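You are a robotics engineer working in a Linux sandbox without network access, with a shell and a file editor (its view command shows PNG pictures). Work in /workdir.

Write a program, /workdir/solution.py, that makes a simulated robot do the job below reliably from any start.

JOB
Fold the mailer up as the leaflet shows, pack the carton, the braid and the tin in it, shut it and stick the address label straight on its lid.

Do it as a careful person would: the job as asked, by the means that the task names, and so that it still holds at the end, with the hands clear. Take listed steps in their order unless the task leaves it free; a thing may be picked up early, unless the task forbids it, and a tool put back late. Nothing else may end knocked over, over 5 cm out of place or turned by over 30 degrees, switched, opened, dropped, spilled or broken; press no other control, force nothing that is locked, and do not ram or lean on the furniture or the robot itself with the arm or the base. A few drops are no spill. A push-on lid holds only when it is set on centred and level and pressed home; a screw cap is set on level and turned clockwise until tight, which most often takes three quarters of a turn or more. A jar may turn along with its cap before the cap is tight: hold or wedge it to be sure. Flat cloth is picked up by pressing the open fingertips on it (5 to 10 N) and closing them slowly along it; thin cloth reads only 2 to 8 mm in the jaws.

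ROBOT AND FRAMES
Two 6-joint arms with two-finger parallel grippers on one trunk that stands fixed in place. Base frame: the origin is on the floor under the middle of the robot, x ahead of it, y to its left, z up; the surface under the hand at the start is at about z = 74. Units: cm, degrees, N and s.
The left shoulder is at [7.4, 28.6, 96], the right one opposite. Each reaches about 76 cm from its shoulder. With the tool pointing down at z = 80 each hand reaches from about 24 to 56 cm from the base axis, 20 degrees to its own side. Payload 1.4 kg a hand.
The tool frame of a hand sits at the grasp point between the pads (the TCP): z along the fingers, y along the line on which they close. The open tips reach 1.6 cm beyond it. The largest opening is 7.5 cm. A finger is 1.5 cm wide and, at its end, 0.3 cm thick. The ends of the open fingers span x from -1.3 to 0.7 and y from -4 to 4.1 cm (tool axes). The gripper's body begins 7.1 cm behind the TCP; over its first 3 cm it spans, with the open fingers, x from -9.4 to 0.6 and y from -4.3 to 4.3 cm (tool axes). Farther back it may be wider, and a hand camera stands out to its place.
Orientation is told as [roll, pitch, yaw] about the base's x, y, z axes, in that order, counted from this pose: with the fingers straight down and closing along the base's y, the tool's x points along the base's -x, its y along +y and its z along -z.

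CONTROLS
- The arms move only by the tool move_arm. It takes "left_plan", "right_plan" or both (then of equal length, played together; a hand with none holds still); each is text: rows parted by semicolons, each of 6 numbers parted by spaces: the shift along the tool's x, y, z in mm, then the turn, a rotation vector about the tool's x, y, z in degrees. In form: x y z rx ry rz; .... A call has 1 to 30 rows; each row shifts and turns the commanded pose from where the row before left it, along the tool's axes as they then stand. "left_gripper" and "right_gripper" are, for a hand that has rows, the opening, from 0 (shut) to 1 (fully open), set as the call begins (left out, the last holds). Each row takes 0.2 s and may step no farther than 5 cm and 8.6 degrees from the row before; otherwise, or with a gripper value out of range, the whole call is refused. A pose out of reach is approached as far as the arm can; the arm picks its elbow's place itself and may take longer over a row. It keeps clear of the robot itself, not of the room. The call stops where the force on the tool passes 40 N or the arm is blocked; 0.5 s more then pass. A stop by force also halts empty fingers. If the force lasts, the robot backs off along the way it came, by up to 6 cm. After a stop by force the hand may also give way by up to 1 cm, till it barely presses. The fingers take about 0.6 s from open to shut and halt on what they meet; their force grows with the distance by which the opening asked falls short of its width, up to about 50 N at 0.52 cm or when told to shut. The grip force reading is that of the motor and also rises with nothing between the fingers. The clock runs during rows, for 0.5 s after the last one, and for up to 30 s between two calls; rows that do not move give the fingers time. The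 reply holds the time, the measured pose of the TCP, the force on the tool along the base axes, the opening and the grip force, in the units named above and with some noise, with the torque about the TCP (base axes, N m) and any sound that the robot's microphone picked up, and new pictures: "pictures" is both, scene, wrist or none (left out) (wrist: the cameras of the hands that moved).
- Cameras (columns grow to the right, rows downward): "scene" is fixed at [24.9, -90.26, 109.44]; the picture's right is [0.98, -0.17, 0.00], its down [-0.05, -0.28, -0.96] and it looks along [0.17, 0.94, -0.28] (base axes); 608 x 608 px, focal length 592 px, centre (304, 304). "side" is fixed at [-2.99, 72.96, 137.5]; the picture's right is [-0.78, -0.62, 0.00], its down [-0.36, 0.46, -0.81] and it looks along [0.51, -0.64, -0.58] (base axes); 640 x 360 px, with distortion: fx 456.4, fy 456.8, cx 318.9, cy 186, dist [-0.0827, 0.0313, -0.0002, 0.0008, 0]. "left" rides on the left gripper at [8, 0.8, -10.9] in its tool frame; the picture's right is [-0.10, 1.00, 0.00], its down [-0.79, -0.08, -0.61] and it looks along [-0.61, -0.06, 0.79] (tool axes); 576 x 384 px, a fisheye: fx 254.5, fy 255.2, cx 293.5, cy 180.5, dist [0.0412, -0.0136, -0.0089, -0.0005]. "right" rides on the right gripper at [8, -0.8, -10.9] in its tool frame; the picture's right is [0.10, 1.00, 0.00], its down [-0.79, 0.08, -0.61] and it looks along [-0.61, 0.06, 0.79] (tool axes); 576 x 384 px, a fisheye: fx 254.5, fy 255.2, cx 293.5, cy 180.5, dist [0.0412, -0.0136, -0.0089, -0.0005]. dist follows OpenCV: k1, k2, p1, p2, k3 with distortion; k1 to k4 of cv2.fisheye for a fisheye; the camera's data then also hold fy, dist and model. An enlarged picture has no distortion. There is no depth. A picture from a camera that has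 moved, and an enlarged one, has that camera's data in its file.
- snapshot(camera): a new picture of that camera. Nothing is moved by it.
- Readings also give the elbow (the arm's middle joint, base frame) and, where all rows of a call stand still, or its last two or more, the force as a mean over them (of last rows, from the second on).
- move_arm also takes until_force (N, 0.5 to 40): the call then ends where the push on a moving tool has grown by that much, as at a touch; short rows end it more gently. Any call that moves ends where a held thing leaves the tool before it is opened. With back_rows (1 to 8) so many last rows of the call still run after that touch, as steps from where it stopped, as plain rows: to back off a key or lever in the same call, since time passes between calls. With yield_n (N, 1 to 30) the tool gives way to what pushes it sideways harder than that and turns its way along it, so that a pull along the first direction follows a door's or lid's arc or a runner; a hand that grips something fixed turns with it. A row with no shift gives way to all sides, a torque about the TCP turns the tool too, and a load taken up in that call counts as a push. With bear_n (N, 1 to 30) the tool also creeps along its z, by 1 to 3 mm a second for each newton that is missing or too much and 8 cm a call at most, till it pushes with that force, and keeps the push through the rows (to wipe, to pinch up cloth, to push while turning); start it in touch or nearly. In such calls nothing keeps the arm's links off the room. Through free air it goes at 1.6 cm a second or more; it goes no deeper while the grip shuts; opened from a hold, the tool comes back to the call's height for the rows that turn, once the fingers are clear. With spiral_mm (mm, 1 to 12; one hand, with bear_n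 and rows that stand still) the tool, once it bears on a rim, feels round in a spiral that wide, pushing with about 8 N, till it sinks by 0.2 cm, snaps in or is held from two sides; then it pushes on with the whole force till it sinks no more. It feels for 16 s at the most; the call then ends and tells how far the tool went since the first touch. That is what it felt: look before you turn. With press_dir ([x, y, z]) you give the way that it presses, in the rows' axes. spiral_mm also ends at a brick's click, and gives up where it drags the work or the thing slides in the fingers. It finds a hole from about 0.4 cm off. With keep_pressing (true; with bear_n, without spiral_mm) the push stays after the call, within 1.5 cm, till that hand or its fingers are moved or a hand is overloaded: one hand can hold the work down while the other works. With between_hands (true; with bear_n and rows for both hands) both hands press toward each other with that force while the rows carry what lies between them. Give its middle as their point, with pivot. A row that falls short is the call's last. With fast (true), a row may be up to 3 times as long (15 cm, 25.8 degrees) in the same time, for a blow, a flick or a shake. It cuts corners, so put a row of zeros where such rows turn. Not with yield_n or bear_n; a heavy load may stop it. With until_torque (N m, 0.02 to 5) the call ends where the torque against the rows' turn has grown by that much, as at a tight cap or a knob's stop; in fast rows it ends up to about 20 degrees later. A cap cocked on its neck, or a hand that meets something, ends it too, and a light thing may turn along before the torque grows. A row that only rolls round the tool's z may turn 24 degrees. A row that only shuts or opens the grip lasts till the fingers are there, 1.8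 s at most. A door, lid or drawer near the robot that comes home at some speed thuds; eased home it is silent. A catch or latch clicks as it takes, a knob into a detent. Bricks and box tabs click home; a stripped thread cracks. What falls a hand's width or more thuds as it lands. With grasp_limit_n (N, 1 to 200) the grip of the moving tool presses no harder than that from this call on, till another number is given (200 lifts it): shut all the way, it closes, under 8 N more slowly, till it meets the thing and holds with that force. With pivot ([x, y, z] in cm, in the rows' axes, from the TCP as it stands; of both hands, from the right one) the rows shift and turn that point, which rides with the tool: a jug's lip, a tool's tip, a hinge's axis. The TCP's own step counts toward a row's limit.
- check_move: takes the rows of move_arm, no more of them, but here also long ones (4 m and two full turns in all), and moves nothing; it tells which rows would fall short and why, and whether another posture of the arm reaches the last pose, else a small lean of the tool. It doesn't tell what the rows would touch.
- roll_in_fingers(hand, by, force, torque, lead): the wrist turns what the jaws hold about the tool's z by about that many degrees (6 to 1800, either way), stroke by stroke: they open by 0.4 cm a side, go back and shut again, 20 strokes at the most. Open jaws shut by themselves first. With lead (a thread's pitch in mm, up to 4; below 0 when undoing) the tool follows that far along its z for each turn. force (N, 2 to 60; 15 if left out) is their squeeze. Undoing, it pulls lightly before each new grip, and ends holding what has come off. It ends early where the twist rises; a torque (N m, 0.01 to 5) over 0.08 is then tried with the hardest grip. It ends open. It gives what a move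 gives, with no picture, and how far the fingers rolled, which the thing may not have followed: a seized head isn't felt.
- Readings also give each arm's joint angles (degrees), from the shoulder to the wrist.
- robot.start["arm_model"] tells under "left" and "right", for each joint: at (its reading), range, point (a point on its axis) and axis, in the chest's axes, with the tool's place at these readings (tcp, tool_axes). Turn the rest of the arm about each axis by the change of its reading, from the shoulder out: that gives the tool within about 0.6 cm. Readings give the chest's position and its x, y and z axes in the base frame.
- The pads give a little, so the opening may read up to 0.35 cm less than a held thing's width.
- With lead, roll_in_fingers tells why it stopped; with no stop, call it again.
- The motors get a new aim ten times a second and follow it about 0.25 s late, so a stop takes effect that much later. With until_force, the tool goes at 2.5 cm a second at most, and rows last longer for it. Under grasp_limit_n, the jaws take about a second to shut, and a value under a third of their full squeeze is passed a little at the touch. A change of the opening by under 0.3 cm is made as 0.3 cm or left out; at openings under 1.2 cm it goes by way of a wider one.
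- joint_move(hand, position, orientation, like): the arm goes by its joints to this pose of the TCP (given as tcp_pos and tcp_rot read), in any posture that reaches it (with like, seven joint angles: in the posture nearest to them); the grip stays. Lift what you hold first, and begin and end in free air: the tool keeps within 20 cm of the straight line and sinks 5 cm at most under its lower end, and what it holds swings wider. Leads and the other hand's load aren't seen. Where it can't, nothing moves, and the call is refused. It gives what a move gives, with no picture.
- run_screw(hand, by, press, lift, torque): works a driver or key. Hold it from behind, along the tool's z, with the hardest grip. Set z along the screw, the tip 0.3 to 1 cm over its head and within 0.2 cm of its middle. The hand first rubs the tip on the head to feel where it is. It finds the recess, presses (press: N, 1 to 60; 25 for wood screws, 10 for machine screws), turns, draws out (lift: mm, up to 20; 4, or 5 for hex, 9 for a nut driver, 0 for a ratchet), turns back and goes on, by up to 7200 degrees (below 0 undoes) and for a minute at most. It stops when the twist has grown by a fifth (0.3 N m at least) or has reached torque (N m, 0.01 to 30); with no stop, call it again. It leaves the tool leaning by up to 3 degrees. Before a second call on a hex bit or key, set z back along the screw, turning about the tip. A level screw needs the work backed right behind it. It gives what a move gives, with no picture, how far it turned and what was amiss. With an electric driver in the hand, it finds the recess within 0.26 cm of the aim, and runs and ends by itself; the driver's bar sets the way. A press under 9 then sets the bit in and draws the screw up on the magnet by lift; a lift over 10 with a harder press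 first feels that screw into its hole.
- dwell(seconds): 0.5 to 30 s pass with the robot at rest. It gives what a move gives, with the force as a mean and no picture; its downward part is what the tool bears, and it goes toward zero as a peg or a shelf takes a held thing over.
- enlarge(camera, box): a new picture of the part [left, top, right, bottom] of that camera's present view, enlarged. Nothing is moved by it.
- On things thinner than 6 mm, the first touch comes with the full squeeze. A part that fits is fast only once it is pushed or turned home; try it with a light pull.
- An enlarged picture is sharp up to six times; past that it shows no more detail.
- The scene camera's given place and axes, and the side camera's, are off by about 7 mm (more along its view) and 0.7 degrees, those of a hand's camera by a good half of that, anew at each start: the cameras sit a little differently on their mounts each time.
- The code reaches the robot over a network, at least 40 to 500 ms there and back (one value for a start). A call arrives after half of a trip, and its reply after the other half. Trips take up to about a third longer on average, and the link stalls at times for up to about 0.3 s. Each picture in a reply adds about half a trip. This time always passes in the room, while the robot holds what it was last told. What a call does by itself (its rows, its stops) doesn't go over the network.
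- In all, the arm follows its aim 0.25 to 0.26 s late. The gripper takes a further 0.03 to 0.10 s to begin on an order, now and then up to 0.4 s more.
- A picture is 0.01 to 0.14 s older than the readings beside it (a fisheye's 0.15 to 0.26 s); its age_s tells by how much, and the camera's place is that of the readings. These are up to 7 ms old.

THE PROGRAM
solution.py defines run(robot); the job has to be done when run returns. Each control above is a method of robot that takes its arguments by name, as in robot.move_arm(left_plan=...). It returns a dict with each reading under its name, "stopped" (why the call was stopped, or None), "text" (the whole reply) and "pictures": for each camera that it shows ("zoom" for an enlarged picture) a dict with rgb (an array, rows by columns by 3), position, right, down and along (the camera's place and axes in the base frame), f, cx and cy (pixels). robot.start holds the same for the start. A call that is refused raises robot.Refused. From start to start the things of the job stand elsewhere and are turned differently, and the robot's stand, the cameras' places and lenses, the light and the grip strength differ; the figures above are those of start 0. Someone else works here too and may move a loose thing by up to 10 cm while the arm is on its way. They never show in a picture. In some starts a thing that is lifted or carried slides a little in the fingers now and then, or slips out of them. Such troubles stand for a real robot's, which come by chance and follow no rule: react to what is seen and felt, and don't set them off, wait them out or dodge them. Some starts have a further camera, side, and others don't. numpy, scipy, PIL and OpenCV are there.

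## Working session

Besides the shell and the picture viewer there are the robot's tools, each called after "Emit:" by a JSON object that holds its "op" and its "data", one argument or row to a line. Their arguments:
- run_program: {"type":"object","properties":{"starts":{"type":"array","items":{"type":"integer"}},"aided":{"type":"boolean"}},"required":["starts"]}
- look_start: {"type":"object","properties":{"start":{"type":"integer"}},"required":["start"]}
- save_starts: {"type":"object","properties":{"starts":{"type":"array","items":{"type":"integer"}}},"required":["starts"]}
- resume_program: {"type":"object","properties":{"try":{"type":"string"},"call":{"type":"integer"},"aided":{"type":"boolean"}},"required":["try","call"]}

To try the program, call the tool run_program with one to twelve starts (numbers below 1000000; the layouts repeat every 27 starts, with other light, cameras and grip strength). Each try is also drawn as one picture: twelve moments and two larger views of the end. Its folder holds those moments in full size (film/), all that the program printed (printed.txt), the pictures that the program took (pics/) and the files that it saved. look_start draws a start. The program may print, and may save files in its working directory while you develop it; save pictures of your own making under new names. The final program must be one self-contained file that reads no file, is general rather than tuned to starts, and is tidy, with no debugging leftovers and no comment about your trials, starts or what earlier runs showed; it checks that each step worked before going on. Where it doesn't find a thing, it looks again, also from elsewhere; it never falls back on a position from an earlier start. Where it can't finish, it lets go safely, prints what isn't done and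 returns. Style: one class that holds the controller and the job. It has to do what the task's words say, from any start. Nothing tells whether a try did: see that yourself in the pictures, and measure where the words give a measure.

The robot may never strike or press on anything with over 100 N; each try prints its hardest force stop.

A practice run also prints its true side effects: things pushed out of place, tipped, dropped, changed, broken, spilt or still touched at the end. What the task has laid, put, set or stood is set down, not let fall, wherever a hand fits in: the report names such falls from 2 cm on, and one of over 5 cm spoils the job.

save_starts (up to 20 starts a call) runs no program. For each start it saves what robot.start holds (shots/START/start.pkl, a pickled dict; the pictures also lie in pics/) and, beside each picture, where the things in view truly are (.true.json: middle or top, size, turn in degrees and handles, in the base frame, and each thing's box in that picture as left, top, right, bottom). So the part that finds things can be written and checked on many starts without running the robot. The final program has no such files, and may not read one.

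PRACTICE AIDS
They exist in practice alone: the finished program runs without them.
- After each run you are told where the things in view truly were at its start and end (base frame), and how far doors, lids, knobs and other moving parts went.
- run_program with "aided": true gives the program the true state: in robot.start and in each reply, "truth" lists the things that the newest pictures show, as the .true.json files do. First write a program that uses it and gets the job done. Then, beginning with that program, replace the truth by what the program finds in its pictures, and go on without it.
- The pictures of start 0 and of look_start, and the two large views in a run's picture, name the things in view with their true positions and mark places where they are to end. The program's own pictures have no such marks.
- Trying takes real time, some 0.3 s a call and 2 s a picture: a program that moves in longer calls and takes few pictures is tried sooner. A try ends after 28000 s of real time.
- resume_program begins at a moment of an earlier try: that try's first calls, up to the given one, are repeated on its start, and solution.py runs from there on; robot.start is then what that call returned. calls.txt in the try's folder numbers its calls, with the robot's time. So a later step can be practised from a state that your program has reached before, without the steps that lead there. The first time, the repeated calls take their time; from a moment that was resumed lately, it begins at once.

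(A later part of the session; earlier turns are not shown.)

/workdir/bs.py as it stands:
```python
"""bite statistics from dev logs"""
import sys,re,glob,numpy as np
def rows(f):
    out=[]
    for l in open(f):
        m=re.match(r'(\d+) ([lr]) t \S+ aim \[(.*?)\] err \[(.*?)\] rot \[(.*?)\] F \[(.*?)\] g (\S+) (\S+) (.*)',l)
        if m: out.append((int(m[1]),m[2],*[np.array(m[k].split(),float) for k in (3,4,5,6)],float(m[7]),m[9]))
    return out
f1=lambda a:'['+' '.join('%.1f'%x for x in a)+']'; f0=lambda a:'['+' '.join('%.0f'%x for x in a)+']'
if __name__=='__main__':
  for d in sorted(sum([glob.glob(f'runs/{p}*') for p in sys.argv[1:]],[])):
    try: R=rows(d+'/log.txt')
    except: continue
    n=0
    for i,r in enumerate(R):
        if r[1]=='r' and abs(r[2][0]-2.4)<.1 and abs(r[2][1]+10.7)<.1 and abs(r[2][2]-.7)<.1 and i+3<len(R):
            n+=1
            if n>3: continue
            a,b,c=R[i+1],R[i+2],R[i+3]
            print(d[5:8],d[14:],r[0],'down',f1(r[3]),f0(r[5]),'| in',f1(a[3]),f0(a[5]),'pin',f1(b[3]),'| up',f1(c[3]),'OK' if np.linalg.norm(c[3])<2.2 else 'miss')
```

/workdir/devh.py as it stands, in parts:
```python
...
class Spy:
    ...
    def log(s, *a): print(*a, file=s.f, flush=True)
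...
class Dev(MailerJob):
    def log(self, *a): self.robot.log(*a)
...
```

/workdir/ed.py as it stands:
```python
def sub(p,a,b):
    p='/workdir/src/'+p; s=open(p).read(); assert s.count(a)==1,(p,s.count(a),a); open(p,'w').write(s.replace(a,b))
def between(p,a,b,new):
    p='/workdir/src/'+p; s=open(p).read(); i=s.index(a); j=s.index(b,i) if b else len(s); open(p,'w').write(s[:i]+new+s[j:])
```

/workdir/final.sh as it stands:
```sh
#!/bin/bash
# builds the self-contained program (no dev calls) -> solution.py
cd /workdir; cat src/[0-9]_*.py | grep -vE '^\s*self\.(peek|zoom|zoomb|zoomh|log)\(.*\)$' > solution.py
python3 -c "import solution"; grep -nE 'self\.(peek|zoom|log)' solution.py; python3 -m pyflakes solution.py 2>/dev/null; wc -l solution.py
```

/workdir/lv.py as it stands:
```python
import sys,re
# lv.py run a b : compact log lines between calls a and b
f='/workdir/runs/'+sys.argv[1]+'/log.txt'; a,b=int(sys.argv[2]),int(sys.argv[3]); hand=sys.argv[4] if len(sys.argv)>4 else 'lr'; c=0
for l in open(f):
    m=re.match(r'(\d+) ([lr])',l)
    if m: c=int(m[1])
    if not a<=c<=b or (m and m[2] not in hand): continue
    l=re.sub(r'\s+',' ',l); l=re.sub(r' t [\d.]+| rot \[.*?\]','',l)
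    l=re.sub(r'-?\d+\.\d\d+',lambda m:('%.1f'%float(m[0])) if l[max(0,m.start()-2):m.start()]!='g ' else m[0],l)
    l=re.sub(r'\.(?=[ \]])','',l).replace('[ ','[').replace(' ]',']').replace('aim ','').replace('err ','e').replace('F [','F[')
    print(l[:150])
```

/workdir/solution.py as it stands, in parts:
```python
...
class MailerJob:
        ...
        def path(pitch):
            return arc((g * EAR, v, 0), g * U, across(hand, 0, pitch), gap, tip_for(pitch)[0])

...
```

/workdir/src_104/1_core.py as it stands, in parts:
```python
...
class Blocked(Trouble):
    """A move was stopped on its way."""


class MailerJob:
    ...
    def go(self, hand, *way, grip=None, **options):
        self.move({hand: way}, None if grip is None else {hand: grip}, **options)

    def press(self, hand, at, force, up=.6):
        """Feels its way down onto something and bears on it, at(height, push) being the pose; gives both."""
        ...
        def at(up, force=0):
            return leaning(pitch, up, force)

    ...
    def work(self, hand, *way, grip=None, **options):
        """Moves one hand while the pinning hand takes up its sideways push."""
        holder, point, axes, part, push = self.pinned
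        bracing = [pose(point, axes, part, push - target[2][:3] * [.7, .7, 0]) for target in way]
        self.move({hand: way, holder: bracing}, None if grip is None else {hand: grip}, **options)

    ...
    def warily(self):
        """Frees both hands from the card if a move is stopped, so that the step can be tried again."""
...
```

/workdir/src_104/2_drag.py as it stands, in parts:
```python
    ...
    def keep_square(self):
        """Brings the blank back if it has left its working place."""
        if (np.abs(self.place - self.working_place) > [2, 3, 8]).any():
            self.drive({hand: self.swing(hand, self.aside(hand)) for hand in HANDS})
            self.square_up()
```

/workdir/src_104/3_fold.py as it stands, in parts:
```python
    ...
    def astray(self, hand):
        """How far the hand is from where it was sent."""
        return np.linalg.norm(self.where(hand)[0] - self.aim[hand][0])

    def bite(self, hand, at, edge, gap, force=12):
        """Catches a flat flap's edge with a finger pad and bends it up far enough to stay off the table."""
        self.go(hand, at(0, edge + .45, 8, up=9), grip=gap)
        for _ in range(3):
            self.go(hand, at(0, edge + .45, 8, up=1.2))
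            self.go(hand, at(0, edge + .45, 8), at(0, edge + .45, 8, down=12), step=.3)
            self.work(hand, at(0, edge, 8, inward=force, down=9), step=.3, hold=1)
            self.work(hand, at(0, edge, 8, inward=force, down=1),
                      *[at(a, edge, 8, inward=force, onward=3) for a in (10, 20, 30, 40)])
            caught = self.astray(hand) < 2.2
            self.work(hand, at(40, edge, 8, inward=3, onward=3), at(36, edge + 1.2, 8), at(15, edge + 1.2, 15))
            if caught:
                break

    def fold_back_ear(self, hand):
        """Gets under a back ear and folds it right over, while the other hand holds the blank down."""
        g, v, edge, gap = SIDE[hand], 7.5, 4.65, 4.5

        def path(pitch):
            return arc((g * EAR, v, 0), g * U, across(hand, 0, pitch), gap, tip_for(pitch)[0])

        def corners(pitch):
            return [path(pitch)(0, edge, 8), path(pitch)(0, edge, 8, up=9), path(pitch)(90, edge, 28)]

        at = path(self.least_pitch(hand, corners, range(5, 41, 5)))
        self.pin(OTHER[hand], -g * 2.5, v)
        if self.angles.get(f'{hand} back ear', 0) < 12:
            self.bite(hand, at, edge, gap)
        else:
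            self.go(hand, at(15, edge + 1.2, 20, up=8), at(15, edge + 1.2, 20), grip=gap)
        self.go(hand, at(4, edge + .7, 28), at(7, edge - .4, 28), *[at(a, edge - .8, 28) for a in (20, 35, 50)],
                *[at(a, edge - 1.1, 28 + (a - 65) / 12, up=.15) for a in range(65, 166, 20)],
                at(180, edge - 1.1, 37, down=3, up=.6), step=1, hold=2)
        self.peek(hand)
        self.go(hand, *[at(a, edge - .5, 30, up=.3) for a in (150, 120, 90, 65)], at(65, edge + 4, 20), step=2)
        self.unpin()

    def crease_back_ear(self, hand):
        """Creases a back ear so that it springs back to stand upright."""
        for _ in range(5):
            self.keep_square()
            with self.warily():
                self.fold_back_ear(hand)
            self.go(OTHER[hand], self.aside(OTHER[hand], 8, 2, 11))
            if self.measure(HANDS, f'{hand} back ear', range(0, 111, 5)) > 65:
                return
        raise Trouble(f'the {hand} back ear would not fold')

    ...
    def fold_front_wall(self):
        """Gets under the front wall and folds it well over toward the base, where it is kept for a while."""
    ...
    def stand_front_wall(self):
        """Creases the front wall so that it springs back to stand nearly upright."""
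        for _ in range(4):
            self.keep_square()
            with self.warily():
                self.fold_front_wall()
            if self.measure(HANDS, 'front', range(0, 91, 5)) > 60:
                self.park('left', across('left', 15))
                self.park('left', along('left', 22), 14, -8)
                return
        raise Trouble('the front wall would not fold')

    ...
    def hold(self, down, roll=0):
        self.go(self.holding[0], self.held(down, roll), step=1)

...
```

Emit:
{"op": "resume_program", "data": {
  "try": "101_start1024",
  "call": 72,
  "aided": true
}}

```text
start 1024: the program ran to its end; ended at 271 s after 104 calls; force stops 0; side effects: none; picture: runs/108_start1024/film.png
truly, at the start (base frame, cm): mailer middle [41.9, 16.8, 74.1], turned -74.0 degrees; carton middle [36.7, -24.4, 75.2], turned -113.0 degrees; mailer inside top [42.3, 17.0, 74.3], turned -74.0 degrees; braid middle [44.1, -28.0, 75.2], turned -120.0 degrees; tin middle [51.5, -31.6, 75.2], turned -108.0 degrees; address label middle [48.4, 45.2, 81.5], turned -73.0 degrees; mailer right front ear middle [36.8, 3.6, 74.1], turned to -0.0 degrees (shut 90.0, open 0.0); mailer right inner wall middle [47.7, -3.2, 74.1], turned to 0.0 degrees (shut 90.0, open 0.0); mailer left inner wall middle [36.1, 36.9, 74.1], turned to 0.0 degrees (shut 90.0, open 0.0); mailer right wall top middle [46.7, 0.5, 74.1], turned to 0.0 degrees (shut 90.0, open 0.0); order tray middle [44.1, -28.0, 74.6], turned -116.0 degrees; mailer right outer wall middle [45.5, 4.4, 74.1], turned to -0.0 degrees (shut 90.0, open 0.0); mailer left wall top middle [37.2, 33.2, 74.1], turned to 0.0 degrees (shut 90.0, open 0.0); mailer left outer wall middle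 [38.3, 29.3, 74.1], turned to -0.0 degrees (shut 90.0, open 0.0); mailer left front ear middle [30.5, 25.3, 74.1], turned to -0.0 degrees (shut 90.0, open 0.0); mailer front wall middle [33.5, 14.4, 74.1], turned to -0.0 degrees (shut 90.0, open 0.0)
truly, at the end (base frame, cm): mailer middle [37.8, 10.9, 74.2], turned -90.0 degrees; carton middle [36.7, -24.4, 75.2], turned -113.0 degrees; mailer inside top [38.2, 10.9, 74.3], turned -90.0 degrees; braid middle [44.1, -28.0, 75.2], turned -120.0 degrees; tin middle [51.5, -31.6, 75.2], turned -108.0 degrees; address label middle [48.4, 45.2, 81.5], turned -73.0 degrees; mailer front wall middle [29.0, 11.0, 74.2], turned to 0.0 degrees (shut 90.0, open 0.0); mailer back wall middle [46.6, 10.9, 74.2], turned to -0.0 degrees (shut 90.0, open 0.0); mailer right front ear middle [29.1, -0.3, 74.2], turned to 0.0 degrees (shut 90.0, open 0.0); mailer right back ear middle [46.4, 2.0, 76.4], turned to 92.9 degrees (shut 90.0, open 0.0); mailer left back ear middle [46.5, 19.8, 76.4], turned to 92.3 degrees (shut 90.0, open 0.0); mailer right outer wall middle [37.8, -2.1, 74.2], turned to -0.0 degrees (shut 90.0, open 0.0); mailer left outer wall middle [37.8, 23.9, 74.2], turned to 0.0 degrees (shut 90.0, open 0.0); mailer left front ear middle [29.2, 22.2, 74.2], turned to 0.1 degrees (shut 90.0, open 0.0); mailer lid middle [55.2, 10.9, 74.2], turned to -0.0 degrees (shut 90.0, open 0.0); mailer right wall top middle [37.7, -6.0, 74.2], turned to 0.1 degrees (shut 90.0, open 0.0)
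truly, parts that move: mailer right front ear turns from 90 (shut) to 0 (open) degrees: -0 at the start, -0.1 to -0 on the way, 0 at the end; mailer right inner wall turns from 90 (shut) to 0 (open) degrees: 0 at the start, 0 to 0 on the way, -0 at the end; mailer left inner wall turns from 90 (shut) to 0 (open) degrees: 0 at the start, 0 to 0 on the way, -0 at the end; mailer right wall top turns from 90 (shut) to 0 (open) degrees: 0 at the start, 0 to 0.1 on the way, 0.1 at the end; mailer right outer wall turns from 90 (shut) to 0 (open) degrees: -0 at the start, -0 to 0.1 on the way, -0 at the end; mailer left wall top turns from 90 (shut) to 0 (open) degrees: 0 at the start, 0 to 0 on the way, 0 at the end; mailer left outer wall turns from 90 (shut) to 0 (open) degrees: -0 at the start, -0 to 0.1 on the way, 0 at the end; mailer left front ear turns from 90 (shut) to 0 (open) degrees: -0 at the start, -0 to 0.1 on the way, 0.1 at the end
```

```bash
cd /workdir; cp final_104.py solution.py; for d in $(ls -d runs/* | tail -2); do echo $d; grep -E '^##|ERR' $d/log.txt; done
```

```text
runs/107_start1032
##  0 15 0 0.45 8 up 0.00 F 26 18 astray 0.6 fw 10.8 [ 38.9   4.8 -90. ]
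##  0 15 0.3 0.45 8 up 0.00 F 28 22 astray 0.4 fw 10.7 [ 38.5   4.6 -90. ]
##  20 15 0 0.45 8 up 0.38 F 22 7 astray 0.6 fw 12.9 [ 38.4   4.5 -90. ]
##  20 15 0.3 0.45 8 up 0.39 F 21 13 astray 0.6 fw 12.8 [ 38.2   4.4 -90. ]
##  12 15 0.3 0.45 8 up 0.26 F 15 3 astray 0.7 fw 11.3 [ 38.2   4.4 -90. ]
##  20 15 0.3 0.45 14 up 0.67 F 21 9 astray 0.8 fw 13.8 [ 38.2   4.3 -90. ]
##  0 15 0 0.45 8 up 0.00 F 28 12 astray 0.5 fw 9.7 [ 37.9   4.1 -89. ]
runs/108_start1024
##  0 15 0 0.45 8 up 0.00 F 27 16 astray 0.7 fw 9.9 [ 39.   11.6 -91. ]
##  0 15 0.3 0.45 8 up 0.00 F 28 16 astray 0.5 fw 9.7 [ 38.8  11.5 -91. ]
##  20 15 0 0.45 8 up 0.46 F 20 7 astray 0.7 fw 13.6 [ 38.6  11.5 -91. ]
##  20 15 0.3 0.45 8 up 0.47 F 22 10 astray 0.9 fw 14.3 [ 38.7  11.4 -91. ]
##  12 15 0.3 0.45 8 up 0.22 F 12 2 astray 0.8 fw 11.4 [ 38.8  11.3 -90. ]
##  20 15 0.3 0.45 14 up 0.52 F 22 3 astray 0.8 fw 13.6 [ 38.8  11.2 -90. ]
##  0 15 0 0.45 8 up 0.00 F 28 24 astray 6.8 fw 0.0 [ 37.5  10.9 -90. ]
```

```bash
cd /workdir; cmp solution.py final_104.py && echo final-in-place; python3 - <<'P'
import sys; sys.path.insert(0,'/workdir')
from bs import *
for d in sorted(glob.glob('runs/104*')+glob.glob('runs/101*')):
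    R=rows(d+'/log.txt'); o=d[14:]
    for i,r in enumerate(R):
        if r[0]<110 and 8<abs(r[2][0])<11 and 6<r[2][1]<8.5 and r[2][2]<1.2 and i+3<len(R) and R[i+1][0]==R[i+2][0] and R[i-1][2][2]>r[2][2]+1 and R[i-1][1]==r[1]:
            a,b,c=R[i+1],R[i+2],R[i+3]
            o+=f' | {r[1]} Fz {r[5][2]:.0f} in {f0(a[5])} astray {np.linalg.norm(c[3]):.1f}'
    print(o)
P
```

```text
final-in-place
1003
1004
1005
1009
1017
1024
1030
1032
1034
1035
1036
1037
1038
1039
1040
1041
```

```bash
cd /workdir; grep -E "== crease_back_ear\('right'\)" runs/104_start1032/log.txt; python3 lv.py 104_start1032 43 50 | cut -c1-100 | grep -v ' T '
```

```text
43 r [10.6 8.2 8.7] e[-0.1 0.0 -0.2] F[-1 1 -4] g 4.5 0.0 
44 l [-2.5 7.5 8.8] e[0.2 -0.0 0.1] F[-0 2 -2] g 0.0 41.7 
45 l [-8 2 11] e[0.1 0.1 -0.1] F[2 5 -0] g 0.0 41.5 
== loc 0 [39.3 4.5 -89.8] {'right back ear': 90} 
== agree 0.9 
== loc 0 [39.3 4.5 -89.8] {'right back ear': 90} 
== agree 0.9 
== job.crease_back_ear('left') from call 48 real 82 
49 r [2.5 7.5 1.3] e[0.1 0.2 0.2] F[2 -5 2] g 0.0 35.9 
50 r [2.5 7.5 -0.1] e[0.0 0.1 0.3] F[-0 0 2] g 0.0 36.5 
```

```bash
cd /workdir; python3 lv.py 104_start1032 35 41 | cut -c1-100 | grep -v ' T '; python3 - <<'P'
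import sys; sys.path.insert(0,'/workdir')
from bs import *
for d in sorted(glob.glob('runs/104*')+glob.glob('runs/101*')):
    R=rows(d+'/log.txt'); o=d.split('start')[1]
    for i,r in enumerate(R):
        if r[0]<110 and 11<abs(r[2][0])<13 and 6.5<r[2][1]<9 and r[2][2]<1.2 and i+5<len(R) and R[i+1][0]==R[i+2][0] and R[i-1][2][2]>r[2][2]+1 and R[i-1][1]==r[1]:
            a,c=[x for x in R[i+1:i+5] if x[1]==r[1]][:2]
            o+=f' | {r[1]} Fz {r[5][2]:.0f} in {f0(a[5])} astray {np.linalg.norm(c[3]):.1f}'
    print(o)
P
```

```text
35 r [11.9 8.2 9.4] e[-0.1 -0.2 -0.1] F[2 -7 -2] g 4.5 0.0 
36 r [11.9 8.2 1.6] e[-0.1 -0.1 0.2] F[2 -5 1] g 4.5 0.0 
37 r [11.9 8.2 0.4] e[0.2 -0.3 -0.4] F[0 -3 17] g 4.48 0.0 
38 r [11.4 8.2 0.4] e[-0.6 -0.4 -0.1] F[12 0 8] g 4.6 4.9 
38 l [-2.5 7.5 -0.1] e[0.5 -0.2 0.1] F[-11 1 20] g 0.0 41.8 
39 r [10.3 8.2 3.4] e[-0.6 -0.4 0.1] F[8 5 5] g 4.58 4.6 
39 l [-2.5 7.5 -0.1] e[0.4 -0.2 0.0] F[-9 4 21] g 0.0 41.1 
40 r [12.5 8.2 2.2] e[0.1 -0.0 -0.2] F[-1 5 -1] g 4.5 0.1 
40 l [-2.5 7.5 -0.1] e[0.2 -0.1 -0.1] F[-5 -1 21] g 0.0 41.4 
41 r [3.7 8.2 2] e[0.2 -0.1 -0.0] F[1 -2 7] g 4.48 0.1 
1003 | r Fz 16 in [14 -4 4] astray 0.9 | l Fz 18 in [-14 -4 8] astray 0.5
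1004 | r Fz 16 in [14 -7 6] astray 0.7 | l Fz 16 in [-12 -4 10] astray 0.5
1005 | r Fz 18 in [11 5 10] astray 0.5 | l Fz 17 in [-13 -0 10] astray 0.4
1009 | r Fz 17 in [15 -5 6] astray 1.1 | l Fz 18 in [-11 0 11] astray 0.6
1017 | r Fz 21 in [14 -4 10] astray 1.0 | l Fz 17 in [-11 5 10] astray 0.5
1024 | r Fz 17 in [9 8 10] astray 0.6 | l Fz 18 in [-14 -0 14] astray 0.3
1030 | r Fz 18 in [15 -5 6] astray 0.5 | l Fz 17 in [-12 -3 11] astray 0.6
1032 | r Fz 17 in [12 0 8] astray 0.7 | l Fz 17 in [-14 -3 10] astray 0.3
1034 | r Fz 19 in [14 -3 9] astray 0.4 | l Fz 16 in [-14 -4 7] astray 0.7
1035 | r Fz 20 in [13 -1 10] astray 0.5 | l Fz 16 in [-12 -5 7] astray 0.7
1036 | r Fz 17 in [12 -4 5] astray 0.8 | l Fz 17 in [-12 2 10] astray 0.4
1037 | r Fz 18 in [15 -4 10] astray 0.4 | l Fz 19 in [-13 -3 10] astray 0.4
1038 | r Fz 17 in [11 4 9] astray 0.5 | l Fz 17 in [-14 -5 10] astray 0.5
1039 | r Fz 20 in [15 -4 11] astray 0.5 | l Fz 16 in [-10 3 8] astray 0.5
1040 | r Fz 15 in [14 -1 8] astray 0.6 | l Fz 17 in [-14 -4 9] astray 0.5
1041 | r Fz 16 in [13 -4 7] astray 0.7 | l Fz 17 in [-12 3 10] astray 0.4
```

```bash
cd /workdir; python3 - <<'P'
from ed import *
between('3_fold.py', "        self.go(hand, at(0, edge + .45, 8, up=9), grip=gap)\n", "    def fold_back_ear", '''        self.go(hand, at(0, edge + .45, 8, up=9), grip=gap)
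        self.go(hand, at(0, edge + .45, 8, up=1.2))
        up, push = self.press(hand, lambda up, push: at(0, edge + .45, 8, up=up, down=push), 18)
        self.work(hand, at(0, edge, 8, inward=force, down=.75 * push, up=up), step=.3, hold=1)
        self.work(hand, at(0, edge, 8, inward=force, down=1, up=up),
                  *[at(a, edge, 8, inward=force, onward=3, up=up) for a in (10, 20, 30, 40)], step=.5)
        caught = self.astray(hand) < 2.2
        self.log('== bite', caught)
        self.work(hand, at(40, edge, 8, inward=3, onward=3), at(36, edge + 1.2, 8), at(15, edge + 1.2, 15))
        if not caught:
            raise Blocked('the flap slipped off the finger')

''')
sub('3_fold.py', '''        for _ in range(4):
            self.keep_square()
            with self.warily():
                self.fold_front_wall()''', '''        for _ in range(8):
            self.keep_square()
            with self.warily():
                self.fold_front_wall()''')
sub('3_fold.py', '''        for _ in range(5):
            self.keep_square()
            with self.warily():
                self.fold_back_ear(hand)''', '''        for _ in range(8):
            self.keep_square()
            with self.warily():
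                self.fold_back_ear(hand)''')
sub('1_core.py', '"""A move was stopped on its way."""', '"""A move was stopped on its way, or lost its hold."""')
P
sed -n 14,34p src/3_fold.py; cat ed.py; ./b.sh "look_around; square_up; crease_back_ear('right'); crease_back_ear('left'); stand_front_wall"
```

```text
        return np.linalg.norm(self.where(hand)[0] - self.aim[hand][0])

    def bite(self, hand, at, edge, gap, force=12):
        """Catches a flat flap's edge with a finger pad and bends it up far enough to stay off the table."""
        self.go(hand, at(0, edge + .45, 8, up=9), grip=gap)
        self.go(hand, at(0, edge + .45, 8, up=1.2))
        up, push = self.press(hand, lambda up, push: at(0, edge + .45, 8, up=up, down=push), 18)
        self.work(hand, at(0, edge, 8, inward=force, down=.75 * push, up=up), step=.3, hold=1)
        self.work(hand, at(0, edge, 8, inward=force, down=1, up=up),
                  *[at(a, edge, 8, inward=force, onward=3, up=up) for a in (10, 20, 30, 40)], step=.5)
        caught = self.astray(hand) < 2.2
        self.log('== bite', caught)
        self.work(hand, at(40, edge, 8, inward=3, onward=3), at(36, edge + 1.2, 8), at(15, edge + 1.2, 15))
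        if not caught:
            raise Blocked('the flap slipped off the finger')

    def fold_back_ear(self, hand):
        """Gets under a back ear and folds it right over, while the other hand holds the blank down."""
        g, v, edge, gap = SIDE[hand], 7.5, 4.65, 4.5

        def path(pitch):
def sub(p,a,b):
    p='/workdir/src/'+p; s=open(p).read(); assert s.count(a)==1,(p,s.count(a),a); open(p,'w').write(s.replace(a,b))
def between(p,a,b,new):
    p='/workdir/src/'+p; s=open(p).read(); i=s.index(a); j=s.index(b,i) if b else len(s); open(p,'w').write(s[:i]+new+s[j:])
```

Emit:
{"op": "resume_program", "data": {
  "try": "104_start1032",
  "call": 65,
  "aided": true
}}

```text
start 1032: the program ran to its end; ended at 185 s after 28 calls; force stops 0; side effects: none; picture: runs/109_start1032/film.png
truly, at the start (base frame, cm): mailer middle [37.8, 10.0, 74.1], turned -97.0 degrees; carton middle [36.6, -29.6, 75.2], turned -86.0 degrees; mailer inside top [38.2, 9.9, 74.3], turned -97.0 degrees; braid middle [44.8, -29.5, 75.2], turned -93.0 degrees; tin middle [53.1, -29.4, 75.2], turned -81.0 degrees; address label middle [45.1, 37.5, 81.5], turned -62.0 degrees; mailer right inner wall middle [35.3, -10.7, 74.1], turned to 0.0 degrees (shut 90.0, open 0.0); mailer right wall top middle [35.7, -6.9, 74.1], turned to 0.0 degrees (shut 90.0, open 0.0); order tray middle [44.8, -29.5, 74.6], turned -89.0 degrees; mailer front wall middle [29.1, 11.1, 74.1], turned to -0.0 degrees (shut 90.0, open 0.0); mailer right outer wall middle [36.2, -2.9, 74.1], turned to -0.0 degrees (shut 90.0, open 0.0); mailer left front ear middle [30.6, 22.2, 74.1], turned to -0.0 degrees (shut 90.0, open 0.0); mailer right front ear middle [27.8, -0.1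, 74.1], turned to -0.0 degrees (shut 90.0, open 0.0); mailer left outer wall middle [39.4, 22.9, 74.1], turned to -0.0 degrees (shut 90.0, open 0.0); mailer right back ear middle [45.0, -2.3, 74.1], turned to 0.0 degrees (shut 90.0, open 0.0); mailer back wall middle [46.6, 8.9, 74.1], turned to -0.0 degrees (shut 90.0, open 0.0)
truly, at the end (base frame, cm): mailer middle [39.2, 4.8, 74.1], turned -90.0 degrees; carton middle [36.6, -29.6, 75.2], turned -86.0 degrees; mailer inside top [39.6, 4.8, 74.3], turned -90.0 degrees; braid middle [44.8, -29.5, 75.2], turned -93.0 degrees; tin middle [53.1, -29.4, 75.2], turned -81.0 degrees; address label middle [45.1, 37.5, 81.5], turned -62.0 degrees; mailer right front ear middle [33.4, -6.4, 77.6], turned to -17.4 degrees (shut 90.0, open 0.0); mailer front wall middle [34.0, 4.8, 77.8], turned to 88.8 degrees (shut 90.0, open 0.0); mailer left front ear middle [33.3, 15.9, 77.6], turned to -17.4 degrees (shut 90.0, open 0.0); mailer left outer wall middle [39.2, 17.8, 74.2], turned to 0.0 degrees (shut 90.0, open 0.0); mailer left wall top middle [39.1, 21.8, 74.2], turned to -0.0 degrees (shut 90.0, open 0.0); mailer right outer wall middle [39.3, -8.2, 74.1], turned to -0.0 degrees (shut 90.0, open 0.0); mailer left inner wall middle [39.1, 25.7, 74.2], turned to 0.0 degrees (shut 90.0, open 0.0); mailer right wall top middle [39.3, -12.2, 74.2], turned to 0.2 degrees (shut 90.0, open 0.0); mailer right back ear middle [47.9, -4.1, 76.4], turned to 92.2 degrees (shut 90.0, open 0.0); mailer left back ear middle [47.8, 13.7, 76.4], turned to 92.5 degrees (shut 90.0, open 0.0)
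truly, parts that move: mailer right inner wall turns from 90 (shut) to 0 (open) degrees: 0 at the start, 0 to 0.1 on the way, 0.1 at the end; mailer right wall top turns from 90 (shut) to 0 (open) degrees: 0 at the start, 0 to 0.2 on the way, 0.2 at the end; mailer front wall turns from 90 (shut) to 0 (open) degrees: -0 at the start, -0 to 148.6 on the way, 88.8 at the end; mailer right outer wall turns from 90 (shut) to 0 (open) degrees: -0 at the start, -0 to -0 on the way, -0 at the end; mailer left front ear turns from 90 (shut) to 0 (open) degrees: -0 at the start, -34.3 to -0 on the way, -17.4 at the end; mailer right front ear turns from 90 (shut) to 0 (open) degrees: -0 at the start, -34.3 to -0 on the way, -17.4 at the end; mailer left outer wall turns from 90 (shut) to 0 (open) degrees: -0 at the start, -0 to -0 on the way, 0 at the end; mailer right back ear turns from 90 (shut) to 0 (open) degrees: 0 at the start, 0 to 92.2 on the way, 92.2 at the end
```

Emit:
{"op": "resume_program", "data": {
  "try": "101_start1024",
  "call": 72,
  "aided": true
}}

```text
start 1024: the program ran to its end; ended at 199 s after 29 calls; force stops 0; side effects: none; picture: runs/110_start1024/film.png
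truly, at the start (base frame, cm): mailer middle [41.9, 16.8, 74.1], turned -74.0 degrees; carton middle [36.7, -24.4, 75.2], turned -113.0 degrees; mailer inside top [42.3, 17.0, 74.3], turned -74.0 degrees; braid middle [44.1, -28.0, 75.2], turned -120.0 degrees; tin middle [51.5, -31.6, 75.2], turned -108.0 degrees; address label middle [48.4, 45.2, 81.5], turned -73.0 degrees; mailer right front ear middle [36.8, 3.6, 74.1], turned to -0.0 degrees (shut 90.0, open 0.0); mailer right inner wall middle [47.7, -3.2, 74.1], turned to 0.0 degrees (shut 90.0, open 0.0); mailer left inner wall middle [36.1, 36.9, 74.1], turned to 0.0 degrees (shut 90.0, open 0.0); mailer right wall top middle [46.7, 0.5, 74.1], turned to 0.0 degrees (shut 90.0, open 0.0); order tray middle [44.1, -28.0, 74.6], turned -116.0 degrees; mailer right outer wall middle [45.5, 4.4, 74.1], turned to -0.0 degrees (shut 90.0, open 0.0); mailer left wall top middle [37.2, 33.2, 74.1], turned to 0.0 degrees (shut 90.0, open 0.0); mailer left outer wall middle [38.3, 29.3, 74.1], turned to -0.0 degrees (shut 90.0, open 0.0); mailer left front ear middle [30.5, 25.3, 74.1], turned to -0.0 degrees (shut 90.0, open 0.0); mailer front wall middle [33.5, 14.4, 74.1], turned to -0.0 degrees (shut 90.0, open 0.0)
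truly, at the end (base frame, cm): mailer middle [39.1, 11.5, 74.1], turned -90.0 degrees; carton middle [36.7, -24.4, 75.2], turned -113.0 degrees; mailer inside top [39.5, 11.5, 74.3], turned -90.0 degrees; braid middle [44.1, -28.0, 75.2], turned -120.0 degrees; tin middle [51.5, -31.6, 75.2], turned -108.0 degrees; address label middle [48.4, 45.2, 81.5], turned -73.0 degrees; mailer right front ear middle [33.1, 0.4, 77.6], turned to -19.6 degrees (shut 90.0, open 0.0); mailer front wall middle [33.9, 11.5, 77.8], turned to 89.3 degrees (shut 90.0, open 0.0); mailer left front ear middle [33.2, 22.6, 77.6], turned to -19.6 degrees (shut 90.0, open 0.0); mailer left outer wall middle [39.2, 24.5, 74.2], turned to 0.0 degrees (shut 90.0, open 0.0); mailer left wall top middle [39.2, 28.4, 74.2], turned to 0.0 degrees (shut 90.0, open 0.0); mailer right outer wall middle [39.0, -1.5, 74.1], turned to -0.0 degrees (shut 90.0, open 0.0); mailer left inner wall middle [39.2, 32.3, 74.2], turned to -0.0 degrees (shut 90.0, open 0.0); mailer right wall top middle [39.0, -5.5, 74.2], turned to 0.1 degrees (shut 90.0, open 0.0); mailer right back ear middle [47.7, 2.5, 76.4], turned to 93.0 degrees (shut 90.0, open 0.0); mailer left back ear middle [47.8, 20.3, 76.4], turned to 92.4 degrees (shut 90.0, open 0.0)
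truly, parts that move: mailer right front ear turns from 90 (shut) to 0 (open) degrees: -0 at the start, -37.8 to -0 on the way, -19.6 at the end; mailer right inner wall turns from 90 (shut) to 0 (open) degrees: 0 at the start, 0 to 0 on the way, -0 at the end; mailer left inner wall turns from 90 (shut) to 0 (open) degrees: 0 at the start, 0 to 0 on the way, -0 at the end; mailer right wall top turns from 90 (shut) to 0 (open) degrees: 0 at the start, 0 to 0.1 on the way, 0.1 at the end; mailer right outer wall turns from 90 (shut) to 0 (open) degrees: -0 at the start, -0 to -0 on the way, -0 at the end; mailer left wall top turns from 90 (shut) to 0 (open) degrees: 0 at the start, 0 to 0 on the way, 0 at the end; mailer left outer wall turns from 90 (shut) to 0 (open) degrees: -0 at the start, -0 to -0 on the way, 0 at the end; mailer left front ear turns from 90 (shut) to 0 (open) degrees: -0 at the start, -37.8 to 0.1 on the way, -19.6 at the end
```

Emit:
{"op": "resume_program", "data": {
  "try": "104_start1034",
  "call": 72,
  "aided": true
}}

```text
start 1034: the program ran to its end; ended at 189 s after 28 calls; force stops 0; side effects: none; picture: runs/111_start1034/film.png
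truly, at the start (base frame, cm): mailer middle [45.6, -2.4, 74.1], turned -133.0 degrees; carton middle [43.1, -43.1, 75.2], turned -88.0 degrees; mailer inside top [45.9, -2.6, 74.3], turned -133.0 degrees; braid middle [51.3, -43.2, 75.2], turned -95.0 degrees; tin middle [59.6, -43.4, 75.2], turned -83.0 degrees; address label middle [44.3, 27.4, 81.5], turned -69.0 degrees; label feeder middle [48.1, 28.9, 77.7], turned -69.0 degrees; order tray middle [51.3, -43.2, 74.6], turned -91.0 degrees; mailer left front ear middle [46.9, 11.8, 74.1], turned to -0.0 degrees (shut 90.0, open 0.0); mailer right inner wall middle [31.4, -17.6, 74.1], turned to 0.0 degrees (shut 90.0, open 0.0); mailer front wall middle [39.2, 3.6, 74.1], turned to 0.0 degrees (shut 90.0, open 0.0); mailer right wall top middle [34.0, -14.8, 74.1], turned to 0.0 degrees (shut 90.0, open 0.0)
truly, at the end (base frame, cm): mailer middle [38.7, -4.2, 74.1], turned -89.0 degrees; carton middle [43.1, -43.1, 75.2], turned -88.0 degrees; mailer inside top [39.1, -4.2, 74.3], turned -89.0 degrees; braid middle [51.3, -43.2, 75.2], turned -95.0 degrees; tin middle [59.6, -43.4, 75.2], turned -83.0 degrees; address label middle [44.3, 27.4, 81.5], turned -69.0 degrees; mailer right front ear middle [33.0, -15.5, 77.6], turned to -17.9 degrees (shut 90.0, open 0.0); mailer front wall middle [33.5, -4.3, 77.8], turned to 88.9 degrees (shut 90.0, open 0.0); mailer left front ear middle [32.7, 6.9, 77.6], turned to -17.9 degrees (shut 90.0, open 0.0); mailer left outer wall middle [38.5, 8.8, 74.2], turned to 0.0 degrees (shut 90.0, open 0.0); mailer left wall top middle [38.5, 12.8, 74.2], turned to 0.0 degrees (shut 90.0, open 0.0); mailer right outer wall middle [38.9, -17.2, 74.1], turned to -0.0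 degrees (shut 90.0, open 0.0); mailer left inner wall middle [38.4, 16.7, 74.2], turned to 0.0 degrees (shut 90.0, open 0.0); mailer right wall top middle [39.0, -21.2, 74.2], turned to 0.0 degrees (shut 90.0, open 0.0); mailer right back ear middle [47.5, -13.0, 76.4], turned to 91.3 degrees (shut 90.0, open 0.0); mailer left back ear middle [47.3, 4.9, 76.4], turned to 91.0 degrees (shut 90.0, open 0.0)
truly, parts that move: mailer left front ear turns from 90 (shut) to 0 (open) degrees: -0 at the start, -35 to 0.1 on the way, -17.9 at the end; mailer right inner wall turns from 90 (shut) to 0 (open) degrees: 0 at the start, 0 to 0 on the way, 0 at the end; mailer front wall turns from 90 (shut) to 0 (open) degrees: 0 at the start, 0 to 148.8 on the way, 88.9 at the end; mailer right wall top turns from 90 (shut) to 0 (open) degrees: 0 at the start, 0 to 0 on the way, 0 at the end; mailer right outer wall turns from 90 (shut) to 0 (open) degrees: -0 at the start, -0 to -0 on the way, -0 at the end; mailer right back ear turns from 90 (shut) to 0 (open) degrees: 0 at the start, 0 to 172 on the way, 91.3 at the end; mailer right lid wing turns from 90 (shut) to 0 (open) degrees: 0 at the start, 0 to 0 on the way, 0 at the end; mailer right front ear turns from 90 (shut) to 0 (open) degrees: -0 at the start, -35 to -0 on the way, -17.9 at the end
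```

```bash
cd /workdir; ./final.sh; for d in $(ls -d runs/* | tail -3); do echo $d; grep -E '== (bite|press r|loc|end)|ERR|stopped' $d/log.txt | cut -c1-100; done
```

```text
1892 solution.py
runs/109_start1032
== press r 18 up 0.60 felt 16 in 4
== bite True
== loc 0 [ 39.25   4.66 -90.04] {'front': 88}
== loc 0 [ 39.25   4.66 -90.04] {'front': 88}
== end at call 93 real 74
runs/110_start1024
== press r 18 up 0.55 felt 18 in 5
== bite True
== loc 0 [ 39.16  11.28 -90.68] {'front': 89}
== loc 0 [ 39.18  11.29 -90.65] {'front': 80}
== end at call 101 real 74
runs/111_start1034
== press r 18 up 0.74 felt 15 in 3
== bite True
== loc 0 [ 38.64  -4.51 -89.21] {'front': 88}
== loc 0 [ 38.64  -4.51 -89.21] {'front': 88}
== end at call 100 real 74
```

```bash
cd /workdir; rm -rf src_111; cp -r src src_111; python3 lv.py 104_start1038 149 205 r | sed -E 's/lbe=\S+ |lfe=\S+ |fw=\S+ |lW=\S+ |rW=\S+ |lWw=\S+ //g' | cut -c1-135; grep '== cal' runs/104_start1038/log.txt | tail -1 | tr -s ' '
```

```text
151 r [7.9 0.4 8.0] e[0.1 -0.0 0.1] F[3 -2 1] g 5.36 0.1 
152 r [7.2 0.4 6.9] e[-0.1 0.1 0.3] F[3 -4 2] g 5.4 0.1 
153 r [7 0.4 1.6] e[-0.2 0.2 0.4] F[-0 0 4] g 5.4 0.1 
 T 154 rbe=93.0 rfe=94.4 riw=43.8 row=90.3 rwt=98.6 [[40.0, 0.3, 74.1], -89.0, 0] 
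156 r [8.1 0.4 1.5] e[0 0.4 0.3] F[-1 0 6] g 2.7 4.8 
157 r [8.8 0.4 1.5] e[0.1 0.4 0.2] F[2 -4 8] g 0.86 32.5 
 T 158 bw=91.0 rbe=89.6 rfe=89.7 riw=110.7 row=90.1 rwt=69.3 [[40.1, 0.3, 74.1], -89.0, 0] 
159 r [9.2 1.8 2.6] e[-0.0 -0.2 -0.2] F[-1 2 -3] g 1.94 0.0 
160 r [9.2 1.8 2.2] e[-0 -0.1 0.0] F[0 -1 6] g 1.98 0.5 
161 r [9.2 1.8 2.4] e[0.1 -0.2 -0.3] F[1 -2 16] g 1.98 1.1 
== press r 18 up 0.8 felt 16 in 2 
162 r [9.2 1.8 2.4] e[-0.2 -0.3 -0.3] F[1 -0 16] g 0.9 22.7 
163 r [9.2 1.8 2.5] e[-0.4 -0.2 -0.4] F[-2 0 12] g 1.98 0.0 
164 r [9.2 1.8 2.4] e[-0.1 -0.2 -0.3] F[3 -4 16] g 0.9 22.5 
165 r [9.2 1.8 2.5] e[-0.4 -0.2 -0.4] F[-2 -1 13] g 1.98 0.1 
166 r [9.2 1.8 2.4] e[-0.1 -0.1 -0.3] F[-1 -2 14] g 0.86 33.2 
167 r [9.2 1.8 2.5] e[-0.4 -0.2 -0.4] F[-2 1 10] g 1.94 0.0 
168 r [9.2 1.8 2.4] e[-0.1 -0.1 -0.3] F[-0 -1 15] g 0.86 34.9 
169 r [9.2 1.8 2.5] e[-0.4 -0.1 -0.3] F[-4 1 10] g 1.94 0.1 
170 r [9.2 1.8 2.5] e[-0.1 -0.1 -0.2] F[2 -1 -1] g 1.98 0.0 
171 r [9.2 0.3 11.0] e[0.1 -0.1 -0.3] F[0 1 -3] g 2.95 0.1 
172 r [8.8 -0 8.8] e[-0.1 -0.0 0.2] F[-1 -0 2] g 0.0 13.8 
173 r [8.8 -0 7.9] e[-0.1 0 0.2] F[1 0 1] g 0.0 13.9 
174 r [8.8 -0 7.6] e[-0.1 -0.0 0.2] F[-0 0 3] g 0.0 13.6 
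175 r [8.8 -0 7.3] e[-0.0 0.0 0.4] F[-1 0 10] g 0.0 14.2 
176 r [8.8 -0 7.6] e[0.1 -0.3 -0.3] F[-1 -1 25] g 0.0 14.0 
== press r 22 up 0.0 felt 25 in 4 
177 r [13 -1.5 13] e[-0.1 -0.1 -0.1] F[-2 5 0] g 0.0 13.9 
178 r [19.6 0.4 6.3] e[0.1 0.1 0.1] F[-0 -1 3] g 7.45 0.2 
179 r [7.0 0.4 6.5] e[0.1 -0.0 0.0] F[1 -2 3] g 7.45 0.1 
180 r [7.3 0.4 7.0] e[0.3 -0.0 -0.3] F[2 0 -4] g 5.4 0.3 
181 r [7.2 0.4 6.9] e[0.2 0.0 -0.1] F[3 -4 -0] g 5.4 0.2 
182 r [7 0.4 1.6] e[-0.1 0.3 0.1] F[1 -1 2] g 5.4 0.2 
 T 183 rbe=89.3 rfe=90.0 riw=80.5 row=87.2 rwt=63.2 [[40.1, 0.3, 74.2], -89.0, 0] 
184 r [8.1 0.4 1.5] e[0.0 0.3 0.0] F[-0 -1 0] g 2.84 0.9 
185 r [8.8 0.4 1.5] e[0.0 0.1 0.0] F[2 -1 1] g 0.86 31.7 
 T 186 bw=91.0 rbe=89.5 rfe=89.5 riw=110.3 row=90.0 rwt=69.8 [[40.1, 0.3, 74.2], -89.0, 0] 
187 r [9.2 1.8 2.6] e[0 -0 -0.0] F[-2 3 -2] g 1.94 0.0 
188 r [9.2 1.8 2.2] e[0.1 0.1 0.1] F[-1 -1 3] g 1.94 0.1 
189 r [9.2 1.8 1.9] e[0.0 0.1 0.3] F[1 -2 10] g 1.98 0.4 
190 r [9.2 1.8 2.2] e[0.1 0.1 -0.1] F[2 -4 17] g 1.98 0.2 
== press r 18 up 0.6 felt 17 in 3 
191 r [9.2 1.8 2.2] e[-0.1 0.1 -0.1] F[0 -1 15] g 0.9 21.3 
192 r [9.2 1.8 2.4] e[-0.4 0.1 -0.2] F[1 -2 13] g 1.98 0.1 
193 r [9.2 1.8 2.2] e[-0.1 0.1 -0.1] F[1 -0 17] g 0.97 20.9 
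194 r [9.2 1.8 2.4] e[-0.4 0.1 -0.1] F[-2 2 11] g 1.94 0.1 
195 r [9.2 1.8 2.2] e[-0.1 0.1 -0.1] F[1 -1 17] g 0.86 33.8 
196 r [9.2 1.8 2.4] e[-0.4 0.2 -0.1] F[-2 -0 10] g 1.94 0.0 
197 r [9.2 1.8 2.2] e[-0.0 0.2 -0.1] F[-1 -2 14] g 0.86 27.0 
198 r [9.2 1.8 2.4] e[-0.3 0.2 -0.2] F[-3 -1 11] g 1.94 0.0 
199 r [9.2 1.8 2.4] e[-0.1 0.2 0.1] F[1 -1 -1] g 1.98 0.1 
200 r [9.2 0.3 10.8] e[-0.0 0.1 -0.1] F[-2 2 -3] g 2.99 0.0 
201 r [8.8 -0 8.8] e[-0.1 0.1 0.2] F[1 -0 2] g 0.0 13.5 
202 r [8.8 -0 7.9] e[-0.1 0.1 0.2] F[0 0 1] g 0.0 13.8 
203 r [8.8 -0 7.6] e[-0.1 0.1 0.2] F[-0 -0 1] g 0.0 13.6 
204 r [8.8 -0 7.3] e[-0.0 0.1 0.4] F[-2 0 8] g 0.0 13.8 
205 r [8.8 -0 7.6] e[0.1 -0.2 -0.2] F[0 -3 25] g 0.0 13.6 
== press r 22 up -0.0 felt 25 in 4 
== cal 8 0.75 [ 0.75 0.1 -0.41 -1.39 4.29 1.56 0.41 0.13 -0.66 0. 0.13 -0.04 0.04 0.16 0.43 0.47 -0.35 -0.78 0.57] [ 0.45 -0.33 -0.09 0.98 2.36 1.15 -0.08 0.05 -0.32 -0.3 0.24 0.22 0.05 0.17 0.46 0.43 0.91 0.4 0.23] [ 39.42 0.08 -88.46]
```

```bash
cd /workdir; echo; for d in runs/104* runs/101* runs/098*; do python3 - $d <<'P'
import sys,re
sys.path.insert(0,'/workdir')
from bs import rows
R=rows(sys.argv[1]+'/log.txt'); o=sys.argv[1].split('start')[1]
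for i,r in enumerate(R):
    if 'click' in r[7] and abs(r[2][0])>8 and r[2][2]<14:
        k=i
        while not(R[k][1]==r[1] and abs(abs(R[k][2][0])-8.8)<.05 and abs(R[k][2][2]-1.5)<.05): k-=1
        o+=f' | {r[1]} +{r[0]-R[k][0]} z{r[2][2]:.1f} g{r[6]} F{r[5][2]:.0f}'
print(o)
P
done
```

```text
1030 | r +6 z2.5 g1.98 F9 | l +6 z2.7 g1.95 F7
1032 | r +6 z2.5 g1.99 F11 | l +10 z2.7 g0.87 F9
1034
1035 | r +11 z2.6 g1.97 F9 | l +8 z2.4 g1.97 F8
1036 | r +8 z2.6 g2.0 F10 | l +6 z2.5 g2.0 F10
1037 | r +8 z2.7 g2.0 F9 | l +7 z2.5 g2.0 F10
1038
1039 | r +8 z2.6 g1.96 F10 | l +8 z2.6 g1.97 F11
1040 | r +7 z2.4 g2.0 F10 | l +6 z2.5 g1.96 F9
1041 | r +6 z2.6 g1.99 F10 | l +10 z2.7 g1.97 F10
1003 | r +7 z2.3 g1.98 F16 | l +10 z2.4 g1.95 F9
1004 | r +9 z2.7 g1.95 F8 | l +2 z2.6 g1.98 F-2
1005 | r +2 z2.6 g1.96 F-3 | l +10 z2.6 g1.96 F8
1009 | r +12 z2.6 g1.95 F13 | l +6 z2.6 g1.95 F9
1017 | r +10 z2.6 g1.96 F12 | l +11 z2.5 g1.96 F8
1024 | r +8 z2.5 g1.98 F16 | l +1 z10.0 g2.97 F-2
621 | r +7 z2.4 g1.95 F11 | l +7 z2.6 g1.98 F7
623 | r +8 z2.5 g2.0 F12 | l +6 z2.8 g1.96 F4
625 | r +6 z2.6 g2.01 F14 | l +7 z2.4 g1.98 F8
635 | r +10 z2.7 g1.95 F9 | l +2 z2.6 g1.95 F-0
```

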